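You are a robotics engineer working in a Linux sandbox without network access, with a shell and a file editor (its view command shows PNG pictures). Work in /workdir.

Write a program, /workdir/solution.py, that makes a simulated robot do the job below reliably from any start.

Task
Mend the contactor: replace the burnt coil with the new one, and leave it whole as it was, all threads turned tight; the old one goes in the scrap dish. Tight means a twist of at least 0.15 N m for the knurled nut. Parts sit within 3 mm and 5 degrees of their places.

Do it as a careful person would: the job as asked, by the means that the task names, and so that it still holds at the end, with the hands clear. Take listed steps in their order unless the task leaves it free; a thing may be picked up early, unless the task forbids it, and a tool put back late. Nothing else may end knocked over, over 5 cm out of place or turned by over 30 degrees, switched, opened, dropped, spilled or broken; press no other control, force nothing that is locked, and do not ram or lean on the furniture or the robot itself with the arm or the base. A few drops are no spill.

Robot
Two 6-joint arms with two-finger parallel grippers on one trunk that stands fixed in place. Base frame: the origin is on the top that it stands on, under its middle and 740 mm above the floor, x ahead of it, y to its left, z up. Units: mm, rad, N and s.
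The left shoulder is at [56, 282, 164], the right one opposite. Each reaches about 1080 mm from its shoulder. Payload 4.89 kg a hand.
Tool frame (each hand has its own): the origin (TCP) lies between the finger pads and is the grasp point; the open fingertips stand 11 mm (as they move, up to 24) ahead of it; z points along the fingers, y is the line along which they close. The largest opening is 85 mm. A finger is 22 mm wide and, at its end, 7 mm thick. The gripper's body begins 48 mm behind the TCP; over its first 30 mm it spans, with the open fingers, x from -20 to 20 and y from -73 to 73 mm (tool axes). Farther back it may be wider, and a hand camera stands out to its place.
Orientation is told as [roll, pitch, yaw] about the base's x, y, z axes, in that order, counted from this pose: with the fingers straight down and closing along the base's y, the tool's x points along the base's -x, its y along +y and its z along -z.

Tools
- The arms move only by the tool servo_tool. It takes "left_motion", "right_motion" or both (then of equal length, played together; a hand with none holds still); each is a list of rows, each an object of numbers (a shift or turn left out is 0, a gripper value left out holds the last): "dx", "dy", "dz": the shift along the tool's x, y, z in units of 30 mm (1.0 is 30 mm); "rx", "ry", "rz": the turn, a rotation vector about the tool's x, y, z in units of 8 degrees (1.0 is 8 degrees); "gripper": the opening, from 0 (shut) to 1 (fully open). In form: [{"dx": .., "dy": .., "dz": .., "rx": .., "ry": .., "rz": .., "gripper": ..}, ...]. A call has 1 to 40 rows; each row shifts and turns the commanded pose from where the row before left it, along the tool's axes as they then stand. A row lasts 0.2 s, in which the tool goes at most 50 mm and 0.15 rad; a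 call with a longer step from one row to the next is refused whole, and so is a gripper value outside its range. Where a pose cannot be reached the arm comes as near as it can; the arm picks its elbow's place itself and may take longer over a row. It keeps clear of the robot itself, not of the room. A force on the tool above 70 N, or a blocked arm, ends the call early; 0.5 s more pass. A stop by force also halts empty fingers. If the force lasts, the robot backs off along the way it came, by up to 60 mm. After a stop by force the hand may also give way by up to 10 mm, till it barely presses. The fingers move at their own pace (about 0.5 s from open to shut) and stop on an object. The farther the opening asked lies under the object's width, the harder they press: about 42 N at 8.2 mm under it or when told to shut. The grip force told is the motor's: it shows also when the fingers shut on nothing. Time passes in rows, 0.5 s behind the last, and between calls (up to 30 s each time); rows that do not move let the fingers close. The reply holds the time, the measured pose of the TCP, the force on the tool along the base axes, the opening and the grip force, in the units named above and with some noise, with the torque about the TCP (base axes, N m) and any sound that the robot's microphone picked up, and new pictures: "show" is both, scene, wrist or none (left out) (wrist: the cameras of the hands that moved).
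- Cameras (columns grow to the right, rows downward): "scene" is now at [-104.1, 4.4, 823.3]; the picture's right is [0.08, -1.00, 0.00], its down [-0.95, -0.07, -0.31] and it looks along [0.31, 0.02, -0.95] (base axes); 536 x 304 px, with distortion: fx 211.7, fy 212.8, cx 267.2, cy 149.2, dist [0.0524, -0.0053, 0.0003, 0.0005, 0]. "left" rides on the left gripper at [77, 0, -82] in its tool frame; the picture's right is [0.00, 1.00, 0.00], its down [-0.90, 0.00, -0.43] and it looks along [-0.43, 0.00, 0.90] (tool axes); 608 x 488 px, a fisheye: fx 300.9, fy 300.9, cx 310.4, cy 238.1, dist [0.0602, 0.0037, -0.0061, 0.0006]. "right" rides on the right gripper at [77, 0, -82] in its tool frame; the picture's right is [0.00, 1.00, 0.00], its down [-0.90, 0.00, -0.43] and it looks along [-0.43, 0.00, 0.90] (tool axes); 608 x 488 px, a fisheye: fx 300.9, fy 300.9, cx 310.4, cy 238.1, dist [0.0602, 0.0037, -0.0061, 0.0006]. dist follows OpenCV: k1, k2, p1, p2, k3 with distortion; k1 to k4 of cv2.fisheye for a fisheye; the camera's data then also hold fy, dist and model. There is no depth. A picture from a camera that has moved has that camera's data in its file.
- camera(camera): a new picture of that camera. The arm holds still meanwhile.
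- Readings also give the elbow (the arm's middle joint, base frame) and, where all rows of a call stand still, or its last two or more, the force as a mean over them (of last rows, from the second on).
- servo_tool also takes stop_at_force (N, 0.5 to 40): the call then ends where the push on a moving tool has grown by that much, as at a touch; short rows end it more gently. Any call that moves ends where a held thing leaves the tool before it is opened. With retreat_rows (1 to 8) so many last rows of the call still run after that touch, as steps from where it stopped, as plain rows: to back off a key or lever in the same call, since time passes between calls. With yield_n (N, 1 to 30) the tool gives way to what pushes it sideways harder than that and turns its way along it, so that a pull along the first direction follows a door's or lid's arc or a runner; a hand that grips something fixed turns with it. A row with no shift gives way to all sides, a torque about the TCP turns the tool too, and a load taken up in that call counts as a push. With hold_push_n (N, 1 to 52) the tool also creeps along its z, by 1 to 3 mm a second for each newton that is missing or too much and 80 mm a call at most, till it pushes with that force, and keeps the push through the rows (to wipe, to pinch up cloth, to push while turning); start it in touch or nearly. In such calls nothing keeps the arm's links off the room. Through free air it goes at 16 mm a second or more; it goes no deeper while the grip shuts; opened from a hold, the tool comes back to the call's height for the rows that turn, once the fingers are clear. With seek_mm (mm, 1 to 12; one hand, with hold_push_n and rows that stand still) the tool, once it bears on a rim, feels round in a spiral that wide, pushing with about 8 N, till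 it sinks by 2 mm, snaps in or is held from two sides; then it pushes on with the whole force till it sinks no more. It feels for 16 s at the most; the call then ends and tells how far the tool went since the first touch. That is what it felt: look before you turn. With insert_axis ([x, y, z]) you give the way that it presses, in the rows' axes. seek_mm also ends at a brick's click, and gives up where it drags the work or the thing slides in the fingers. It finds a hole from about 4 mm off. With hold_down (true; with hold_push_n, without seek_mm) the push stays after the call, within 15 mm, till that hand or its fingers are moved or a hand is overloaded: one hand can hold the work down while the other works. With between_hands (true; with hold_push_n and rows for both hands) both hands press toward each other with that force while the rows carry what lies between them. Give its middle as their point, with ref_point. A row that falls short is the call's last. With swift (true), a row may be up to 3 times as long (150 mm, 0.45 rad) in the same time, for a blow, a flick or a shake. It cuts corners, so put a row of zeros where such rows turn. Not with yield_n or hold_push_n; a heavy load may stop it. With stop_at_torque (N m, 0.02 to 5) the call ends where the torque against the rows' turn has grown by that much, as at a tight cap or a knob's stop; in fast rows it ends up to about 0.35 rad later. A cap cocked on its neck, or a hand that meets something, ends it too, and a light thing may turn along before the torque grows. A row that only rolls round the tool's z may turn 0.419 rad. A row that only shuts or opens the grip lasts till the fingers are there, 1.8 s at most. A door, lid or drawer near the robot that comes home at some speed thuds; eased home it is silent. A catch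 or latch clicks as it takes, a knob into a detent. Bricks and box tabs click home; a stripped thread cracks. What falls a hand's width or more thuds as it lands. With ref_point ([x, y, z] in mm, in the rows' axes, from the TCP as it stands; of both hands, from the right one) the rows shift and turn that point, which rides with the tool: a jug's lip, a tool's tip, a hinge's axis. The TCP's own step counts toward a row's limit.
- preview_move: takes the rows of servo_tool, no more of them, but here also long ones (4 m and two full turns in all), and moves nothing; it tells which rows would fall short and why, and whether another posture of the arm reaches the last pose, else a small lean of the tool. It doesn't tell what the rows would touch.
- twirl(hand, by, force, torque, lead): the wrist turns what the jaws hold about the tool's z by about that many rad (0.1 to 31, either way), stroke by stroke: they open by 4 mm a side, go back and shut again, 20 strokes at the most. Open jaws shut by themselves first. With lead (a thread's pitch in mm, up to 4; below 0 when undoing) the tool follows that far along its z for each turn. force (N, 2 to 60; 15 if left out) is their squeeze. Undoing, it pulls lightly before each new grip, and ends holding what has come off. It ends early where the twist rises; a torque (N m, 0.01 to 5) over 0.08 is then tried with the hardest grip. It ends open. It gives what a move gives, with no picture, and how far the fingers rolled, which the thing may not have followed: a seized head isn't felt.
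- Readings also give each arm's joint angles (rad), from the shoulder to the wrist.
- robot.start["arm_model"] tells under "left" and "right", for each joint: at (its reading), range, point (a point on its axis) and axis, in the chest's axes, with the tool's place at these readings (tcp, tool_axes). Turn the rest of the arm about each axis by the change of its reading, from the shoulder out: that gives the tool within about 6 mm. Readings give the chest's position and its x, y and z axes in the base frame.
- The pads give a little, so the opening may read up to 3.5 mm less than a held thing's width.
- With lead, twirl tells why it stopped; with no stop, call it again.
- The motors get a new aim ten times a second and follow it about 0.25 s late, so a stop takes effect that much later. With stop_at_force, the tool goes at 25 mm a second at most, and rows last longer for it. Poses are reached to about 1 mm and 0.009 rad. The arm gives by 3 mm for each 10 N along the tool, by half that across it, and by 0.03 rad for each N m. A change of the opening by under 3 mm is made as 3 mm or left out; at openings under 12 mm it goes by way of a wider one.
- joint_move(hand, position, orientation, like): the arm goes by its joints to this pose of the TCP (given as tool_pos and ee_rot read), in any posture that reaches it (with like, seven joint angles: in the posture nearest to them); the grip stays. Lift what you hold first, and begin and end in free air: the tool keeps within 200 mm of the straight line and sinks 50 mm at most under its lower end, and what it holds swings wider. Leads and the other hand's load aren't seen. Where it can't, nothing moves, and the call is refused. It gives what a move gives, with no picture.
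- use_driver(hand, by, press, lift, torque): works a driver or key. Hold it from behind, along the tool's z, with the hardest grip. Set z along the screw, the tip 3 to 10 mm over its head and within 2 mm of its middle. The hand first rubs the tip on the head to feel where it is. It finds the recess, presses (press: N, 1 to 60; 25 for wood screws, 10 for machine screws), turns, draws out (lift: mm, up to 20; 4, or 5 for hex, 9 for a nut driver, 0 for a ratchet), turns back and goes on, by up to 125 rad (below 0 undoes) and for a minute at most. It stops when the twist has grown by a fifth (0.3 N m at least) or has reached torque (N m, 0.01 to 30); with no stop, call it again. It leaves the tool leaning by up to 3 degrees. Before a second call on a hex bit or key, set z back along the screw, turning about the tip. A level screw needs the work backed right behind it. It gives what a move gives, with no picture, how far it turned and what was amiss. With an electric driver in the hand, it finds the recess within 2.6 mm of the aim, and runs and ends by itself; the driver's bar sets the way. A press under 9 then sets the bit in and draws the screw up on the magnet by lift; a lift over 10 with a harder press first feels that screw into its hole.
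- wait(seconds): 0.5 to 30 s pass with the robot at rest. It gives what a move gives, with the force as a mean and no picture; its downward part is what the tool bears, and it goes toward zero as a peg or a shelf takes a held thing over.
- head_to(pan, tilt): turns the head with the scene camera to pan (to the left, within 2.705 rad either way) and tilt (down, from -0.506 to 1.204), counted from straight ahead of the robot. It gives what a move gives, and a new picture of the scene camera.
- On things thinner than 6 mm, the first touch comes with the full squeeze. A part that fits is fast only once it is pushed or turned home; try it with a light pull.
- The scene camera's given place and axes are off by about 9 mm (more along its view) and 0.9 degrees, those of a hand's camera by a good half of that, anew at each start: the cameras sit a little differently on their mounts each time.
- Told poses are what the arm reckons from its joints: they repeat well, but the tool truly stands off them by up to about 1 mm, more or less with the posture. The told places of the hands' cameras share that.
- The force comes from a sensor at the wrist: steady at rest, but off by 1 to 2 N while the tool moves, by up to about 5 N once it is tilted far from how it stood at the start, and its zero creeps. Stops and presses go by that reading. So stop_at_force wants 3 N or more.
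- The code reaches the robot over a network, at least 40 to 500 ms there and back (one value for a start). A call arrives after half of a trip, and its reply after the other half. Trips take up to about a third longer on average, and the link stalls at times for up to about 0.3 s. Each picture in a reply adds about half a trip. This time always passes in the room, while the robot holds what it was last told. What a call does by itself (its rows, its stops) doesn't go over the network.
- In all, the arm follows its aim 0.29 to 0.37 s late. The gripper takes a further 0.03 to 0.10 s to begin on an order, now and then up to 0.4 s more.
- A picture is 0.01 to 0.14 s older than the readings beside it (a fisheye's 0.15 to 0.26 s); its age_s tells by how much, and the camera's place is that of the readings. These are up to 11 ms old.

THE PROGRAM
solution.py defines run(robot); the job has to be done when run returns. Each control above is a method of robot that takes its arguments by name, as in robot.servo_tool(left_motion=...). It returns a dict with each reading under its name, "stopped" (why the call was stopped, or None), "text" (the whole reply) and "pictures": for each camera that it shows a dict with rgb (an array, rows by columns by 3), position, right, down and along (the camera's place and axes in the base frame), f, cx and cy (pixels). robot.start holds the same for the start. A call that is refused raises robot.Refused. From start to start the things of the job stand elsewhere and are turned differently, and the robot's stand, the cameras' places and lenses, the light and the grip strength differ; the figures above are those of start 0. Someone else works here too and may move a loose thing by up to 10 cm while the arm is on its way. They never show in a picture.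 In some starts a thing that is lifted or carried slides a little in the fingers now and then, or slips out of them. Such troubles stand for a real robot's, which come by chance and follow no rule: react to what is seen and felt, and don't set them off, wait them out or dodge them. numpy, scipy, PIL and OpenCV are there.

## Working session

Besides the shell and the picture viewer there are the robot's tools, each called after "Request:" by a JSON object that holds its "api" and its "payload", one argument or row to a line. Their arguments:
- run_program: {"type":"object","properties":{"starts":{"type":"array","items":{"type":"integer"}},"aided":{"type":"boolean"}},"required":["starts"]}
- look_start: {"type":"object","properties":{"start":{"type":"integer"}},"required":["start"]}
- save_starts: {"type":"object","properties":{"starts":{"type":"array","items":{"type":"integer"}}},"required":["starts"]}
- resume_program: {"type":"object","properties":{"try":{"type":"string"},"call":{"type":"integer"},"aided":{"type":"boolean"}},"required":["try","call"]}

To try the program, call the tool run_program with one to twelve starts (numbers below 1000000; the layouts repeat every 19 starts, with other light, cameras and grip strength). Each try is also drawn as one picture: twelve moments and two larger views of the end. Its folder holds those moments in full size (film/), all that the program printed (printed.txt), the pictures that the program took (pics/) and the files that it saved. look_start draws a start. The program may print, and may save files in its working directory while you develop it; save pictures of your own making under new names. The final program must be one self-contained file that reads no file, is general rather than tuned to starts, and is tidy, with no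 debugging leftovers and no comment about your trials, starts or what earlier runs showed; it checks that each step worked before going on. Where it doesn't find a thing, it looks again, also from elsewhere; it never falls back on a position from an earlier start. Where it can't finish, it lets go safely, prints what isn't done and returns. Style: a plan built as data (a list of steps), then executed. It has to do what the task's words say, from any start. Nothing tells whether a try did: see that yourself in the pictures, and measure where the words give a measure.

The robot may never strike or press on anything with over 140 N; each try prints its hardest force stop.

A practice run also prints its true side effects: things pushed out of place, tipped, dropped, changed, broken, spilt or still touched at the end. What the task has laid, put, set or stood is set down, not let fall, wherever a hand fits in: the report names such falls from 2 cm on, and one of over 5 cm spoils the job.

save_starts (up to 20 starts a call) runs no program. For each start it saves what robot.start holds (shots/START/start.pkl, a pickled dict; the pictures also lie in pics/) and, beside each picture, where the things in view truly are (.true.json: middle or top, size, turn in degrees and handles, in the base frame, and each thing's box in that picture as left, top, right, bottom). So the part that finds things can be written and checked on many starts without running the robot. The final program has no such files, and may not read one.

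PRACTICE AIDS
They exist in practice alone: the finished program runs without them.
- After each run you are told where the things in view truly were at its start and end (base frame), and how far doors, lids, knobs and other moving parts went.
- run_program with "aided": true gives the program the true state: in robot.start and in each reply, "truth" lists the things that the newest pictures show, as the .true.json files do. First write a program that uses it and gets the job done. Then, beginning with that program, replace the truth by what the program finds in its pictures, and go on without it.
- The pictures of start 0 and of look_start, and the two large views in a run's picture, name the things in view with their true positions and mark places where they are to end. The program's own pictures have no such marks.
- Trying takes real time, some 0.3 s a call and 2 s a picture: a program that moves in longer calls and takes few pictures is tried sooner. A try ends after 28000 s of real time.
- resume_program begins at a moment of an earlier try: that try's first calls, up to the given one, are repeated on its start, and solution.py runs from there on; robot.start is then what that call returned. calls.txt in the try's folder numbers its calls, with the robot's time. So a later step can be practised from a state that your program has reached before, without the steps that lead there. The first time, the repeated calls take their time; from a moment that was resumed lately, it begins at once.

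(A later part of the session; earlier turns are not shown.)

Request:
{"api": "run_program", "payload": {
  "starts": [43,44,45,46,47,48],
  "aided": true
}}

```text
start 43: the program ran to its end; ended at 1209 s after 481 calls; force stops 0; side effects: none; picture: runs/031_start43/film.png
truly, at the start (base frame, mm): new coil middle [173.0, -32.0, 14.0], turned 43.0 degrees; contactor cover middle [310.0, 40.0, 55.0], turned -90.0 degrees; knurled nut middle [279.0, 59.0, 95.0], turned -90.0 degrees; knurled nut middle [341.0, 21.0, 95.0], turned -90.0 degrees; con scrap top [341.0, -227.0, 4.0], turned -101.0 degrees; contactor leaflet middle [595.0, 18.0, 133.0], turned -93.0 degrees; scrap dish middle [341.0, -227.0, 14.0], turned -101.0 degrees
truly, at the end (base frame, mm): contactor cover middle [310.0, 39.0, 55.0], turned -90.0 degrees; knurled nut middle [279.0, 59.0, 95.0], turned -39.0 degrees; knurled nut middle [341.0, 21.0, 95.0], turned 19.0 degrees; burnt coil middle [341.0, -228.0, 18.0], turned -90.0 degrees; con scrap top [341.0, -227.0, 4.0], turned -101.0 degrees; contactor leaflet middle [595.0, 18.0, 133.0], turned -93.0 degrees; scrap dish middle [341.0, -227.0, 14.0], turned -101.0 degrees
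782.9 READ from:-136.0 0.25T:-8.0 0.4F:-25.0 0.4T:-26.0 0.4T:-26.0 0.25T:-26.0 z111.3
987.7 READ from:176.0 0.25T:34.0 0.4F:21.0 0.4T:21.0 0.4T:20.0 0.25T:20.0 z113.8
1100.4 READ from:-26.0 0.25T:-30.0 0.4T:-37.0 0.4T:-38.0 0.4T:-39.0 0.25T:-39.0 z112.4
1202.8 READ from:21.0 0.25T:20.0 0.4T:20.0 0.4T:20.0 0.4T:19.0 0.25T:19.0 z112.7
The contactor is mended.
1208.6 end cpu 53 views 87 mount [-0.65  0.55 -8.12  0.   -0.    0.01]

start 44: the program ran to its end; ended at 1052 s after 487 calls; force stops 0; side effects: none; picture: runs/031_start44/film.png
truly, at the start (base frame, mm): new coil middle [133.0, 45.0, 14.0], turned -22.0 degrees; contactor cover middle [260.0, 90.0, 55.0], turned -90.0 degrees; knurled nut middle [229.0, 109.0, 95.0], turned -90.0 degrees; knurled nut middle [291.0, 71.0, 95.0], turned -90.0 degrees; con scrap top [287.0, -64.0, 4.0], turned -15.0 degrees; contactor leaflet middle [532.0, 45.0, 133.0], turned -98.0 degrees; scrap dish middle [287.0, -64.0, 14.0], turned -15.0 degrees
truly, at the end (base frame, mm): contactor cover middle [261.0, 90.0, 55.0], turned -90.0 degrees; knurled nut middle [229.0, 109.0, 95.0], turned 115.0 degrees; knurled nut middle [291.0, 71.0, 95.0], turned -152.0 degrees; burnt coil middle [287.0, -64.0, 18.0], turned -61.0 degrees; con scrap top [287.0, -64.0, 4.0], turned -15.0 degrees; scrap dish middle [287.0, -64.0, 14.0], turned -15.0 degrees; contactor leaflet middle [532.0, 45.0, 133.0], turned -98.0 degrees
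669.2 READ from:18.0 0.25T:151.0 0.4T:140.0 0.4T:131.0 0.4T:128.0 0.25T:128.0 z110.8
871.6 READ from:147.0 0.25T:-122.0 0.4T:-139.0 0.4T:-150.0 0.4T:-151.0 0.25T:-151.0 z112.4
961.9 READ from:128.0 0.25T:121.0 0.4T:115.0 0.4T:115.0 0.4T:115.0 0.25T:115.0 z112.8
1047.7 READ from:-151.0 0.25T:-151.0 0.4T:-151.0 0.4T:-151.0 0.4T:-152.0 0.25T:-152.0 z112.6
The contactor is mended.
1051.5 end cpu 50 views 93 mount [ 2.08 -0.07  5.33 -0.    0.01  0.01]

start 45: the program ran to its end; ended at 1287 s after 566 calls; force stops 0; side effects: none; picture: runs/031_start45/film.png
truly, at the start (base frame, mm): new coil middle [87.0, -13.0, 14.0], turned 83.0 degrees; contactor cover middle [210.0, 40.0, 55.0], turned -90.0 degrees; knurled nut middle [179.0, 59.0, 95.0], turned -90.0 degrees; knurled nut middle [241.0, 21.0, 95.0], turned -90.0 degrees; con scrap top [257.0, -219.0, 4.0], turned -99.0 degrees; contactor leaflet middle [489.0, 83.0, 133.0], turned -96.0 degrees; scrap dish middle [257.0, -219.0, 14.0], turned -99.0 degrees
truly, at the end (base frame, mm): contactor cover middle [210.0, 39.0, 55.0], turned -90.0 degrees; knurled nut middle [179.0, 59.0, 95.0], turned 179.0 degrees; knurled nut middle [241.0, 21.0, 95.0], turned 110.0 degrees; burnt coil middle [259.0, -216.0, 18.0], turned 120.0 degrees; con scrap top [258.0, -219.0, 4.0], turned -99.0 degrees; contactor leaflet middle [489.0, 83.0, 133.0], turned -96.0 degrees; scrap dish middle [258.0, -219.0, 14.0], turned -99.0 degrees
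562.7 !! carry Failure the held thing left the tool cover [210. 216. 156.   0.  -0.]
875.7 READ from:180.0 0.25T:-153.0 0.4T:-161.0 0.4T:-165.0 0.4T:-166.0 0.25T:-166.0 z112.2
1078.7 READ from:-79.0 0.25T:139.0 0.4T:123.0 0.4T:113.0 0.4T:113.0 0.25T:112.0 z112.0
1184.1 READ from:-166.0 0.25T:-168.0 0.4T:-174.0 0.4T:-179.0 0.4F:179.0 0.25T:179.0 z113.1
1282.5 READ from:112.0 0.25T:112.0 0.4F:110.0 0.4T:110.0 0.4T:110.0 0.25T:110.0 z111.8
The contactor is mended.
1287.0 end cpu 124 views 101 mount [ 2.03 -0.09 -4.04 -0.   -0.    0.  ]

start 46: the program ran to its end; ended at 980 s after 464 calls; force stops 0; side effects: none; picture: runs/031_start46/film.png
truly, at the start (base frame, mm): new coil middle [150.0, -71.0, 14.0], turned -57.0 degrees; contactor cover middle [310.0, 90.0, 55.0], turned -90.0 degrees; knurled nut middle [279.0, 109.0, 95.0], turned -90.0 degrees; knurled nut middle [341.0, 71.0, 95.0], turned -90.0 degrees; con scrap top [338.0, -129.0, 4.0], turned -152.0 degrees; contactor leaflet middle [569.0, 111.0, 133.0], turned -88.0 degrees; scrap dish middle [338.0, -129.0, 14.0], turned -152.0 degrees
truly, at the end (base frame, mm): contactor cover middle [309.0, 90.0, 55.0], turned -90.0 degrees; knurled nut middle [279.0, 109.0, 95.0], turned 69.0 degrees; knurled nut middle [341.0, 71.0, 95.0], turned 156.0 degrees; burnt coil middle [337.0, -129.0, 18.0], turned -120.0 degrees; con scrap top [339.0, -129.0, 4.0], turned -152.0 degrees; contactor leaflet middle [569.0, 111.0, 133.0], turned -88.0 degrees; scrap dish middle [339.0, -129.0, 14.0], turned -152.0 degrees
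608.2 READ from:-74.0 0.25T:102.0 0.4T:87.0 0.4F:84.0 0.4F:82.0 0.25T:82.0 z111.4
796.0 READ from:70.0 0.25T:176.0 0.4T:159.0 0.4T:158.0 0.4T:158.0 0.25T:158.0 z112.2
884.4 READ from:82.0 0.25T:76.0 0.4T:70.0 0.4T:70.0 0.4T:69.0 0.25T:69.0 z111.9
976.8 READ from:158.0 0.25T:158.0 0.4T:158.0 0.4F:156.0 0.4T:156.0 0.25T:156.0 z111.2
The contactor is mended.
980.3 end cpu 45 views 82 mount [-6.31  4.91 -1.41  0.01 -0.    0.  ]

start 47: the program ran to its end; ended at 1047 s after 464 calls; force stops 0; side effects: none; picture: runs/031_start47/film.png
truly, at the start (base frame, mm): new coil middle [83.0, 65.0, 14.0], turned -10.0 degrees; contactor cover middle [210.0, 40.0, 55.0], turned -90.0 degrees; knurled nut middle [179.0, 59.0, 95.0], turned -90.0 degrees; knurled nut middle [241.0, 21.0, 95.0], turned -90.0 degrees; con scrap top [243.0, -193.0, 4.0], turned -76.0 degrees; contactor leaflet middle [480.0, 33.0, 133.0], turned -92.0 degrees
truly, at the end (base frame, mm): contactor cover middle [211.0, 40.0, 55.0], turned -90.0 degrees; knurled nut middle [179.0, 59.0, 95.0], turned 101.0 degrees; knurled nut middle [241.0, 21.0, 95.0], turned 82.0 degrees; burnt coil middle [244.0, -194.0, 18.0], turned -60.0 degrees; con scrap top [243.0, -193.0, 4.0], turned -76.0 degrees; contactor leaflet middle [480.0, 33.0, 133.0], turned -92.0 degrees; scrap dish middle [243.0, -193.0, 14.0], turned -76.0 degrees
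658.2 READ from:-147.0 0.25T:151.0 0.4T:137.0 0.4T:130.0 0.4T:123.0 0.25T:123.0 z113.6
849.3 READ from:-56.0 0.25T:108.0 0.4T:101.0 0.4T:96.0 0.4T:94.0 0.25T:93.0 z112.4
942.7 READ from:123.0 0.25T:119.0 0.4T:110.0 0.4T:103.0 0.4T:101.0 0.25T:101.0 z112.3
1042.2 READ from:93.0 0.25T:92.0 0.4T:90.0 0.4T:85.0 0.4T:82.0 0.25T:82.0 z112.7
The contactor is mended.
1046.5 end cpu 47 views 83 mount [-0.58  1.48 -3.08  0.   -0.    0.  ]

start 48: the program ran to its end; ended at 1271 s after 619 calls; force stops 0; side effects: none; picture: runs/031_start48/film.png
truly, at the start (base frame, mm): new coil middle [176.0, 99.0, 14.0], turned 176.0 degrees; contactor cover middle [260.0, 40.0, 55.0], turned -90.0 degrees; knurled nut middle [229.0, 59.0, 95.0], turned -90.0 degrees; knurled nut middle [291.0, 21.0, 95.0], turned -90.0 degrees; con scrap top [307.0, -140.0, 4.0], turned -94.0 degrees; contactor leaflet middle [535.0, 35.0, 133.0], turned -94.0 degrees
truly, at the end (base frame, mm): contactor cover middle [260.0, 40.0, 55.0], turned -90.0 degrees; knurled nut middle [229.0, 59.0, 95.0], turned 114.0 degrees; knurled nut middle [291.0, 21.0, 95.0], turned -80.0 degrees; burnt coil middle [307.0, -140.0, 18.0], turned -90.0 degrees; con scrap top [307.0, -140.0, 4.0], turned -94.0 degrees; contactor leaflet middle [535.0, 35.0, 133.0], turned -94.0 degrees; scrap dish middle [307.0, -140.0, 14.0], turned -94.0 degrees
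295.8 !! lift Failure the held thing left the tool burnt coil [260.  40.  84.  -0.   0.]
714.1 READ from:115.0 0.25T:146.0 0.4T:135.0 0.4T:129.0 0.4T:128.0 0.25T:128.0 z112.8
745.9 !! straddle Failure the far nut is not on its stud  [291.  20. 145.   2.   0.]
798.6 !! straddle Failure the far nut is not on its stud  [291.  21. 146.   2.   0.]
832.8 !! straddle Failure the far nut is not on its stud  [291.  20. 145.   2.   0.]
1089.3 READ from:-27.0 0.25F:13.0 0.25F:47.0 0.25F:80.0 0.25T:-60.0 0.4F:-77.0 0.4T:-78.0 0.4T:-78.0 0.25T:-79.0 z110.6
1179.4 READ from:128.0 0.25T:128.0 0.4T:116.0 0.4T:115.0 0.4F:114.0 0.25T:114.0 z112.3
1267.6 READ from:-79.0 0.25T:-79.0 0.4T:-80.0 0.4T:-80.0 0.4T:-80.0 0.25T:-80.0 z111.9
The contactor is mended.
1271.1 end cpu 115 views 117 mount [ 5.36 -0.74  8.83  0.   -0.01 -0.01]
```

```bash
cd /workdir && cat dev/brief.sh; awk '$1>=714 && $1<=900' runs/031_start48/log.txt | cut -c1-190 | head -90; ls runs/031_start48
```

```text
#!/bin/bash
# usage: brief.sh run from to
awk -v a=${2:-0} -v b=${3:-99999} '$1+0>=a && $1+0<=b' runs/$1/log.txt | grep -Ev 'way_to|viewpoint|  held |carry f|release|  lift$|stroke_range|out of reach|set_down' | sed -E 's/\[<<run_path>[^]]*\]//; s/; the commanded pose is now the measured one//; s/stopped in row . \(left hand\): //; s/ \([0-9.]+s\)$//; s/ +/ /g; s/\[\[ ?1\. 0\. 0\.\].*\]\] ->/->/' | awk '/ scan /{print substr($0,1,190); next} {print substr($0,1,200)}'
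 714.1   READ from:115.0 0.25T:146.0 0.4T:135.0 0.4T:129.0 0.4T:128.0 0.25T:128.0 z112.8
 715.6   accept near nut [v87] S(P([229.4  58.9  85.3] yaw -0 tilt 0) c0.92 e0.62) False err [ 0.4 -0.1 -1.2] true tilt 0 yaw 218.0
 715.6  do screw the far nut tight
 715.6   take far nut
 715.6    grasp far nut P([371. 148.  -0.] yaw 3 tilt 0) True -> Grasp([370.97 147.97  26.5   -0.     0.  ] open 39 w 23 swing 0.00 True) (0.2s)
 715.6    way_to [370.97 147.97  57.79  -0.     0.  ] 39.47 -> [[370.97 147.97 151.2   -0.     0.  ] [370.97 147.97  57.79  -0.     0.  ]] (0.0s)
 719.2    accept far nut [v88] S(P([371.  148.2   0. ] yaw 3 tilt 0) c0.98 e0.40) True err [ 0.   0.2 -0.5] true tilt 0 yaw 61.0
 724.7    lower 26.50 26.50 -> 0.10 (0.0s)
 725.8    lift
 727.8     held far nut v89 [ 0.1  0.  26.5] tilt 0.0 c0.74 e0.34 c0.74 e0.34 w 22.9 err [ 0.7  0.3 -0.2] true tilt 0 yaw 61.0
 727.8   insert far nut
 727.8    carry f
 727.8     way_to [291.32  20.67 135.54  -0.     0.  ] 22.90 -> [[370.97 148.26 135.54  -0.     0.  ] [291.32  20.67 135.54  -0.     0.  ]] (0.0s)
 729.8     held far nut v90 [ 0.1 -0.  26.6] tilt 0.4 c-0.03 e0.35 c-0.03 e0.36 w 22.9 err [ 0.3  0.5 -0.9] true tilt 0 yaw 61.0
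 732.5     held far nut v91 [ 0.  -0.  26.7] tilt 0.4 c0.78 e0.38 c0.79 e0.40 w 22.9 err [ 0.   0.  -0.1] true tilt 0 yaw 61.0
 738.4    lower 117.70 113.70 -> -0.20 (0.0s)
 738.4    release
 740.8    accept far nut [v92] S(P([291.4  20.8  90.5] yaw -0 tilt 0) c0.94 e0.60) True err [ 0.4 -0.2 -1. ] true tilt 0 yaw 63.0
 740.8   straddle far nut 1
 740.8    stroke_range [291.42  20.8  117.03   0.     0.  ] -> [-3.70 2.20] (0.0s)
 740.8    way_to [291.42  20.8  145.03   2.2    0.  ] 38 -> [[291.42  20.8  151.19   2.2    0.  ] [291.42  20.8  145.03   2.2    0.  ]] (0.0s)
 745.9    REJECT far nut [v93] S(P([291.2  20.6  84.6] yaw -0 tilt 0) c0.28 e0.14) False err [ 0.2 -0.4 -6.9] true tilt 0 yaw 63.0
 745.9    !! straddle Failure the far nut is not on its stud  [291.  20. 145.   2.   0.]
 745.9   recover far nut
 748.9   viewpoint far nut -> [345.95 -73.66 193.01   2.09  -0.25] (0.2s)
 748.9   way_to [345.95 -73.66 193.01   2.09  -0.25] 85.00 -> [[291.2   20.4  193.01   2.2    0.  ] [345.95 -73.66 193.01   2.09  -0.25]] (0.0s)
 751.3   scan far nut [v94] [285.82  22.48   0.  ] 260 [[1. 0. 0.] [0. 1. 0.] [0. 0. 1.]] -> [S(P([ 85.4 241.1  11.7] yaw 133 tilt 90) c0.68 e0.01) S(P([107.9 226.2  11.7] yaw -19 tilt 90) c
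 751.3   examine far nut P([ 85.4 241.1  11.7] yaw 133 tilt 90) P([291.4  20.8   0. ] yaw -0 tilt 0)
 751.3    viewpoint far nut [] -> [ 97.72 223.6   80.98   2.09  -0.25] (0.1s)
 751.3    way_to [ 97.72 223.6   80.98   2.09  -0.25] 85.30 -> [[ 97.72 223.6  193.01   2.09  -0.25] [ 97.72 223.6   80.98   2.09  -0.25]] (0.0s)
 758.4    viewpoint far nut [[ 97.72 223.6   80.98   2.09  -0.25]] -> [ 79.89 228.38  80.98   0.52  -0.25] (0.2s)
 758.4    way_to [ 79.89 228.38  80.98   0.52  -0.25] 85.30 -> [[ 79.89 228.38  80.98   0.52  -0.25]] (0.0s)
 762.2    viewpoint far nut [[ 97.72 223.6   80.98   2.09  -0.25] [ 79.89 228.38  80.98   0.52  -0.25]] -> [105.35 210.39  76.26  -1.05   0.35] (0.2s)
 762.2    way_to [105.35 210.39  76.26  -1.05   0.35] 85.30 -> [[ 84.96 112.2   80.98   0.21  -0.  ] [105.35 210.39  80.98  -1.05   0.35] [105.35 210.39  76.26  -1.05   0.35]] (0.0s)
 766.9    sight_freely far nut [<<run_path>.Evidence object at 0x7f72e03b4ed0> <<run_path>.Evidence object at 0x7f72e03b4dd0> <<run_path>.Evidence object at 0x7f72e03b5850>] [ 91.19 234.91  
 766.9    REJECT far nut [v95 v96 v97] S(P([116.1 205.2 141.4] yaw -1 tilt 27) c0.00 e0.00) False err [-109.1  146.6   53.9] true tilt 0 yaw 218.0
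 766.9   examine far nut P([268.4   2.7  11.7] yaw 22 tilt 90) P([291.4  20.8   0. ] yaw -0 tilt 0)
 766.9    viewpoint far nut [] -> [285.76 -29.71  76.25  -1.05   0.35] (0.2s)
 766.9    way_to [285.76 -29.71  76.25  -1.05   0.35] 85.30 -> [[105.35 210.39 121.26  -1.05   0.35] [233.47  51.82 121.26  -1.05   0.  ] [191.17 -75.8  121.26  -1.05   0.  ] [285.76 -29.71 
 777.7    viewpoint far nut [[285.76 -29.71  76.25  -1.05   0.35]] -> [271.61 -18.25  80.97   1.57  -0.25] (0.2s)
 777.7    way_to [271.61 -18.25  80.97   1.57  -0.25] 85.30 -> [[285.76 -29.71  80.97  -1.05   0.35] [ 389.97 -164.09   80.97   -0.27   -0.02] [271.61 -18.25  80.97   1.57  -0.25]] (0.1s)
 784.1    viewpoint far nut [[285.76 -29.71  76.25  -1.05   0.35] [271.61 -18.25  80.97   1.57  -0.25]] -> [235.35 -26.13 115.55   0.52  -0.25] (0.2s)
 784.1    way_to [235.35 -26.13 115.55   0.52  -0.25] 85.30 -> [[271.61 -18.25 115.55   1.57  -0.25] [235.35 -26.13 115.55   0.52  -0.25]] (0.0s)
 787.6    sight_freely far nut [<<run_path>.Evidence object at 0x7f72e03b44d0> <<run_path>.Evidence object at 0x7f72e03b4750> <<run_path>.Evidence object at 0x7f72e3567e50>] [271.61  -5.2   
 787.6    accept far nut [v98 v99 v100] S(P([291.7  20.8  90.7] yaw -0 tilt 0) c0.55 e0.54) False err [ 0.7 -0.2 -0.8] true tilt 0 yaw 63.0
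 787.6   straddle far nut 1
 787.6    stroke_range [291.74  20.8  117.23   0.     0.  ] -> [-3.70 2.20] (0.0s)
 787.6    way_to [291.74  20.8  145.23   2.2    0.  ] 85.30 -> [[235.35 -26.13 145.23   0.52  -0.25] [291.74  20.8  145.23   2.2    0.  ]] (0.0s)
 798.6    REJECT far nut [v101] S(P([291.2  20.6  84.4] yaw -0 tilt 0) c0.29 e0.17) False err [ 0.2 -0.4 -7.1] true tilt 0 yaw 63.0
 798.6    !! straddle Failure the far nut is not on its stud  [291.  21. 146.   2.   0.]
 798.6   recover far nut
 801.7   viewpoint far nut -> [346.27 -73.65 193.01   2.09  -0.25] (0.2s)
 801.7   way_to [346.27 -73.65 193.01   2.09  -0.25] 85.00 -> [[291.4   20.6  193.01   2.2    0.  ] [346.27 -73.65 193.01   2.09  -0.25]] (0.0s)
 804.1   scan far nut [v102] [288.04  22.58   0.  ] 260 [[1. 0. 0.] [0. 1. 0.] [0. 0. 1.]] -> [S(P([241.7  -3.6  11.7] yaw 49 tilt 90) c0.52 e0.09) S(P([291.9 -24.9  25. ] yaw -129 tilt 90) 
 804.1   examine far nut P([241.7  -3.6  11.7] yaw 49 tilt 90) P([291.7  20.8   0. ] yaw -0 tilt 0)
 804.1    viewpoint far nut [] -> [248.09 -22.17  80.97   1.57  -0.25] (0.2s)
 804.1    way_to [248.09 -22.17  80.97   1.57  -0.25] 85.30 -> [[248.09 -22.17 193.01   1.57  -0.25] [248.09 -22.17  80.97   1.57  -0.25]] (0.0s)
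 810.1    viewpoint far nut [[248.09 -22.17  80.97   1.57  -0.25]] -> [248.09 -37.43  76.25  -1.57   0.35] (0.2s)
 810.1    way_to [248.09 -37.43  76.25  -1.57   0.35] 85.30 -> [[201.39 -52.61  80.97   1.29   0.  ] [311.55 -79.96  80.97  -0.13   0.  ] [248.09 -37.43  80.97  -1.57   0.35] [248.09 -37.43 
 817.5    viewpoint far nut [[248.09 -22.17  80.97   1.57  -0.25] [248.09 -37.43  76.25  -1.57   0.35]] -> [211.84 -30.05 115.55   0.52  -0.25] (0.2s)
 817.5    way_to [211.84 -30.05 115.55   0.52  -0.25] 85.30 -> [[248.09 -37.43 115.55  -1.57   0.35] [211.84 -30.05 115.55   0.52  -0.25]] (0.0s)
 822.6    sight_freely far nut [<<run_path>.Evidence object at 0x7f72e03b58d0> <<run_path>.Evidence object at 0x7f72e03b4ed0> <<run_path>.Evidence object at 0x7f72f7984c50>] [248.09  -9.12  
 822.6    accept far nut [v103 v104 v105] S(P([291.6  20.3  91. ] yaw -0 tilt 0) c0.50 e0.51) False err [ 0.6 -0.7 -0.5] true tilt 0 yaw 63.0
 822.6   straddle far nut 1
 822.6    stroke_range [291.58  20.35 117.5    0.     0.  ] -> [-3.70 2.20] (0.0s)
 822.6    way_to [291.58  20.35 145.5    2.2    0.  ] 85.30 -> [[211.84 -30.05 145.5    0.52  -0.25] [291.58  20.35 145.5    2.2    0.  ]] (0.0s)
 832.8    REJECT far nut [v106] S(P([291.1  20.6  85.3] yaw -0 tilt 0) c0.30 e0.14) False err [ 0.1 -0.4 -6.2] true tilt 0 yaw 63.0
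 832.8    !! straddle Failure the far nut is not on its stud  [291.  20. 145.   2.   0.]
 832.8   recover far nut
 835.8   viewpoint far nut -> [346.11 -74.11 193.01   2.09  -0.25] (0.2s)
 835.8   way_to [346.11 -74.11 193.01   2.09  -0.25] 85.00 -> [[291.    20.3  193.01   2.2    0.  ] [346.11 -74.11 193.01   2.09  -0.25]] (0.0s)
 838.1   scan far nut [v107] [286.15  22.04   0.  ] 260 [[1. 0. 0.] [0. 1. 0.] [0. 0. 1.]] -> [S(P([265.6  -9.9   0. ] yaw -32 tilt 0) c0.58 e0.04) S(P([263.1  -8.5  25. ] yaw 50 tilt 90) c0
 838.1   examine far nut P([265.6  -9.9   0. ] yaw -32 tilt 0) P([291.6  20.3   0. ] yaw -0 tilt 0)
 838.1    viewpoint far nut [] -> [265.56 -22.92  77.73   1.57  -0.25] (0.2s)
 838.1    way_to [265.56 -22.92  77.73   1.57  -0.25] 85.00 -> [[265.56 -22.92 193.01   1.57  -0.25] [265.56 -22.92  77.73   1.57  -0.25]] (0.0s)
 844.1    viewpoint far nut [[265.56 -22.92  77.73   1.57  -0.25]] -> [279.72 -34.38  73.01  -1.05   0.35] (0.2s)
 844.1    way_to [279.72 -34.38  73.01  -1.05   0.35] 85.00 -> [[265.56 -22.92  92.73   1.57  -0.25] [ 148.41 -113.3    92.73   -0.25    0.03] [279.72 -34.38  92.73  -1.05   0.35] [279.72 -3
 851.0    viewpoint far nut [[265.56 -22.92  77.73   1.57  -0.25] [279.72 -34.38  73.01  -1.05   0.35]] -> [229.31 -30.79 112.31   0.52  -0.25] (0.2s)
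 851.0    way_to [229.31 -30.79 112.31   0.52  -0.25] 85.00 -> [[279.72 -34.38 112.31  -1.05   0.35] [229.31 -30.79 112.31  -1.05   0.35] [229.31 -30.79 112.31   0.52  -0.25]] (0.0s)
 856.1    sight_freely far nut [<<run_path>.Evidence object at 0x7f72e03b4f50> <<run_path>.Evidence object at 0x7f72e03b5550> <<run_path>.Evidence object at 0x7f72f7985bd0>] [265.56  -9.86  
 856.1    accept far nut [v108 v109 v110] S(P([291.5  20.6  90.9] yaw -0 tilt 0) c0.45 e0.55) False err [ 0.5 -0.4 -0.6] true tilt 0 yaw 63.0
 856.1   straddle far nut 1
 856.1    stroke_range [291.51  20.56 117.4    0.     0.  ] -> [-3.70 2.20] (0.0s)
 856.1    way_to [291.51  20.56 145.4    2.2    0.  ] 84.70 -> [[229.31 -30.79 145.4    0.52  -0.25] [291.51  20.56 145.4    2.2    0.  ]] (0.0s)
 866.5    accept far nut [v111] S(P([291.3  21.   90.2] yaw -0 tilt 0) c0.23 e0.59) True err [ 0.3  0.  -1.3] true tilt 0 yaw 63.0
 871.8    lower 116.75 116.75 -> 0.25 (0.0s)
 875.2   twirl None | ] right_elbow: [52.9, -394.0, 588.0] chest position: [0.1, 0.1, 163.9] chest axes: [[1.0, 0.0, 0.0], [0.0, 1.0, 0.0], [0.0, 0.0, 1.0]] head pan, tilt: [-0.138, 1.101] f
calls.txt
d034_scan_burnt_coil.pkl
d037_examine_burnt_coil.pkl
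d093_locate_far_nut.pkl
d094_scan_far_nut.pkl
d097_examine_far_nut.pkl
d100_examine_far_nut.pkl
d101_locate_far_nut.pkl
d102_scan_far_nut.pkl
d105_examine_far_nut.pkl
d106_locate_far_nut.pkl
d107_scan_far_nut.pkl
d110_examine_far_nut.pkl
film
film.png
log.txt
pics
printed.txt
solution.py
```

```bash
cd /workdir && cat src/40_bench.py
```

```text
# ---------------------------------------------------------------- what is known of the bench

@dataclass(eq=False)
class Thing:
    """A thing on the bench. Its doubt tells by how much its place may be wrong."""
    name: str
    model: Model
    crisp: float                # the share of its edges that a good picture shows at the least
    place: np.ndarray = None
    doubt: float = np.inf

    @property
    def middle(self):
        return carry(self.place, self.model.middle)

    @property
    def points(self):
        return carry(self.place, self.model.hull)

    def bulk(self, place):
        model = self.model
        return Solid('any', place @ frame(model.middle), model.size / 2, round=model.round)


@dataclass(eq=False, kw_only=True)
class Part(Thing):
    seat: tuple                 # its place in the contactor
    entry: float                # the height of its foot where it begins to engage
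    grip: float                 # the height of the TCP above its foot in the straight grip
    pinch: float                # the height of the middle of the faces that the pads press on
    face: float                 # how far those faces reach round their middle
    slides: tuple               # how far it may slide up and down in the fingers and still be fitted
    covers: str = None          # the loose part that it hides once it is fitted
    mishap: bool = False        # whether something went wrong when it was last held
    spot: np.ndarray = None     # the pose of the tool at the place that is kept free for it

    @property
    def straight_hold(self):
        return frame([0, 0, self.grip], TOOL_DOWN)


def make_parts():
    nut = dict(entry=100, grip=26.5, pinch=13.35, face=3.65, slides=(-4.5, 4))
    coil = dict(seat=(0, 0, 16), entry=42, grip=33, pinch=14, face=12, slides=(-2, 9))
    return [Part('near nut', NUT, 0.2, seat=(*STUDS[0], 86), **nut),
            Part('far nut', NUT, 0.2, seat=(*STUDS[1], 86), **nut),
            Part('cover', COVER, 0.35, seat=(0, 0, 24), entry=100, grip=47, pinch=31, face=26, slides=(-5, 20),
                 covers='armature'),
            Part('armature', ARMATURE, 0.16, seat=(0, 0, 38), entry=46, grip=33, pinch=30, face=5, slides=(-8, 12),
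                 covers='new coil'),
            Part('burnt coil', BURNT_COIL, 0.15, **coil), Part('new coil', NEW_COIL, 0.16, **coil)]


def shift_between(model, place, other):
    """How far the model's corners move from one place to the other."""
    corners = np.array([[0, 0, 0], [0, 0, model.high[2]]]) if model.round else model.hull
    return np.linalg.norm(carry(place, corners) - carry(other, corners), axis=1).max()


class Bench:
    """The things, where they are, and how pictures tell that."""
    DISH_FLOOR, THREAD = 4.0, 5.0

    def __init__(self):
        self.mat = Mat()
        self.base, self.dish = Thing('contactor', BASE, 0.3), Thing('scrap dish', DISH, 0.05)
        self.leaflet = Thing('leaflet', LEAFLET, 0.05)
        self.parts = {part.name: part for part in make_parts()}

    def scenery(self, without=None):
        """The solids that pictures should show."""
        solids = [solid for thing in (self.base, self.dish, *self.parts.values())
                  if thing is not without and not thing.doubt for solid in thing.model.at(thing.place)]
        if self.leaflet is not without and not self.leaflet.doubt:
            solids += [replace(solid, material='any') for solid in LEAFLET.at(self.leaflet.place)[:2]]
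        return solids

    def obstacles(self, without=None):
        """The solids to keep away from."""
        solids = [solid.grown(margin) for thing, margin in ((self.base, 0), (self.dish, 0), (self.leaflet, 8))
                  if not thing.doubt for solid in thing.model.at(thing.place) if solid.half.min() > 1]
        return solids + CAMERA_STAND + [part.bulk(part.place).grown(part.doubt) for part in self.parts.values()
                                        if part is not without and part.doubt < np.inf]

    def seat(self, part):
        return self.base.place @ frame(part.seat)

    def seated(self, part):
        """Whether a part sits in its seat; a nut may be anywhere on its thread."""
        offset = np.linalg.inv(self.seat(part)) @ part.place
        if part.model.round:
            return np.hypot(*offset[:2, 3]) < 2.2 and offset[2, 3] < self.THREAD + 2.5 and tilt_of(offset) < 0.15
        turned = wrap(yaw_of(offset), 2 * PI if part.model.mark else PI)
        return np.linalg.norm(offset[:3, 3]) < 2.4 and abs(turned) < 0.07 and tilt_of(offset) < 0.07

    def on_contactor(self, part):
        return gaps(BASE.at(self.base.place)[:1], np.vstack([part.points, part.middle]) * [1, 1, 0]).min() < 1

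    def in_dish(self, part):
        inside = np.abs(carry(np.linalg.inv(self.dish.place), part.points)[:, :2]) < DISH.high[:2]
        return inside.all() and part.points[:, 2].min() < self.DISH_FLOOR + 4

    def border(self, thing):
        return None if thing is self.leaflet else self.mat.border

    def evidence(self, thing, views, model=None):
        return [Evidence(view, model or thing.model, self.scenery(thing), self.border(thing)) for view in views]

    def sight(self, thing, evidence, places, spread, **options):
        """Fits the edges from each of these places; the best sighting first."""
        views, sightings = [one.view for one in evidence], []
        for place in places:
            place, edges = fit_edges(views, evidence[0].model, place, spread, self.scenery(thing), self.border(thing),
                                     **options)
            sightings.append(Sighting(place, scores(evidence, place[None], 9000, 0)[0], edges))
        return sorted(sightings, key=lambda sighting: -sighting.score)

    def accept(self, thing, views, sighting, expected=False):
        """Takes a sighting for true if it is clear; less will do where it only confirms what was expected."""
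        ease = 0.6 if expected else 1.0
        good = sighting.edges > np.interp(sighting.colours, [-0.1, 0.3 * ease],
                                          [max(thing.crisp * 1.8, 0.28), thing.crisp * ease], left=np.inf)
        if good:
            thing.place = mark_in_front(views, thing.model, sighting.place, self.scenery(thing))
        thing.doubt = 0.0 if good else np.inf
        return good

    def locate(self, thing, views):
        """Measures a thing that should lie near its known place; tells whether it is there."""
        model, evidence, known = thing.model, self.evidence(thing, views), thing.place
        if model.round and self.seated(thing):
            seats = nudged(self.seat(thing), model, np.outer(np.arange(-1, 16, 0.5), np.eye(6)[2]), np.eye(3))
            places, spread = seats[[np.argmax(evidence[0].score(seats, 1500, 0))]], [0.35, 0.35, 2, 0, 0, 0]
        else:
            changes = [[*point, 0, 0, 0.12 * step] for point in square_of_points([0, 0], 12, 4, 0) for step in range(-2, 3)]
            places = climb(evidence, nudged(known, model, np.array(changes), np.eye(3)),
                           np.array([2, 2, 0, 0, 0, 0.06]), count=8)
            places, spread = [known, *places[:2]], [2, 2, 0, 0, 0, 0.05]
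        best = self.sight(thing, evidence, places, spread)[0]
        return self.accept(thing, views, best, shift_between(model, known, best.place) < 2.5)

    def scan(self, thing, views, middle, reach, ups=(UP,), turns=None, model=None):
        """Sightings of a thing anywhere round a point, the best first."""
        model = model or thing.model
        step = np.clip(model.radius / 4, 7, 25)
        turns = np.arange(0, 2 * PI, 2 * step / model.radius) if turns is None else turns
        places = model.laid(lying_places(model, square_of_points(middle, reach, step, 0), ups, turns), 0)
        if len(ups) > 1:
            places = np.vstack([places, lying_places(
                model, square_of_points(self.base.place[:2, 3], 70, step, np.arange(25, 130, 18)), ups, turns)])
        evidence, found = self.evidence(thing, views, model), []
        promise, middles = scores(evidence, places, 200, step / 2, -0.5), places[:, :3] @ np.r_[model.middle, 1]
        for count in (20, 10, 6, 6):
            near = np.linalg.norm(middles - middles[np.argmax(promise)], axis=1) < model.radius + step
            found += list(climb(evidence, places[near], np.array([step / 2, step / 2, 0, 0, 0, step / model.radius]),
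                                count)[:count // 6])
            promise[near] = -np.inf
        return self.sight(thing, evidence, found, [3, 3, 0, 0, 0, 0.05])

    def relocate(self, thing, views):
        """Measures an upright thing that may have been moved; tells whether it is seen."""
        best = self.scan(thing, views, thing.middle, 120)[0]
        return self.accept(thing, views, best, np.linalg.norm((best.place - thing.place)[:2, 3]) < 4)

    def examine(self, part, views, last):
        """Makes out from several sides how a part lies, turned least from its last place; tells whether it could."""
        model, evidence, middle = part.model, self.evidence(part, views), part.middle
        step, turns, sightings = max(model.radius / 5, 6), np.arange(12) * PI / 6, []
        to_floor = gaps(DISH.at(self.dish.place)[1:] + BASE.at(self.base.place)[:1], middle * [1, 1, 0])
        floors = [0.0] * int(to_floor > 0) + [self.DISH_FLOOR] * int(to_floor < 15)
        for up, floor in product(model.rests, floors):
            places = model.laid(lying_places(model, square_of_points(middle, 5.5 * step, step, 0), [up], turns), floor)
            places = climb(evidence, places, np.array([step / 2, step / 2, 0, 0, 0, 0.15]), count=8)
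            sightings += self.sight(part, evidence, places[:2], [2, 2, 0, 0, 0, 0.05])
        if np.linalg.norm((middle - self.base.place[:3, 3])[:2]) < 90:
            seats = [self.seat(part) @ frame(rise * UP) for rise in (np.arange(0, 6, 2.5) if model.round else [0])]
            sightings += self.sight(part, evidence, seats, [0.7, 0.7, 2 * model.round, 0, 0, 0.02])
        best = max(sightings, key=lambda sighting: sighting.score)
        free = self.sight_freely(part, evidence, middle)
        best = free if free.score > best.score + 0.12 else best
        if (best.place * last)[:3, :2].sum() < 0:
            best.place = best.place @ HALF_ROUND
        return self.accept(part, views, best)

    def sight_freely(self, part, evidence, middle):
        """The best sighting of a part that may lean or hang in any way."""
        model, step = part.model, max(part.model.radius / 4, 9)
        heights = np.arange(8, max(middle[2], 60) + 70, step)
        places = lying_places(model, square_of_points(middle, 4.5 * step, step, heights), DIRECTIONS[5::22], [0, 1, 2])
        middle = carry(climb(evidence, places, np.repeat([step / 2, 0.4], 3), count=10)[0], model.middle)
        middles, found = square_of_points(middle, 5, 5, middle[2] + np.array([-5, 0, 5])), []
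        for ups in np.split(DIRECTIONS, 3):
            places = lying_places(model, middles, ups, np.arange(1 if model.round else 12) * PI / 6)
            found += list(climb(evidence, places, np.repeat([2.5, 0.14], 3), count=30)[:4])
        best = self.sight(part, evidence, found, np.repeat([4, 0.15], 3), reaches=(9, 6, 4, 3, 2))[0].place
        flipped = best @ frame(model.middle, TOOL_DOWN) @ frame(-model.middle)
        return self.sight(part, evidence, [best, flipped], np.repeat([2, 0.08], 3))[0]

    def measure_held(self, part, view, axes):
        """Measures a part in the fingers, along which it may have slid; tells whether it is seen there."""
        model, evidence, known = part.model, self.evidence(part, [view]), part.place
        still = self.sight(part, evidence, [known], [0.7, 0.5, 0.5, 0.005, 0.015, 0.015], axes=axes)[0]
        slides = nudged(known, model, np.outer(np.arange(-14, 36), np.eye(6)[2]), axes)
        slid = self.sight(part, evidence, slides[[np.argmax(evidence[0].score(slides, 1500, 0))]],
                          [0.8, 0.5, 2, 0.01, 0.04, 0.015], axes=axes)[0]
        way = abs((slid.place - known)[:3, 3] @ axes[:, 2])
        best = slid if slid.score > still.score + (0.04 if way > 1.5 else 0.2) else still
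        seen = best.colours > -0.3 and best.edges > part.crisp * (0.7 if best is still else 0.9)
        if seen:
            part.place = mark_in_front([view], model, best.place, self.scenery(part))
        return seen
```

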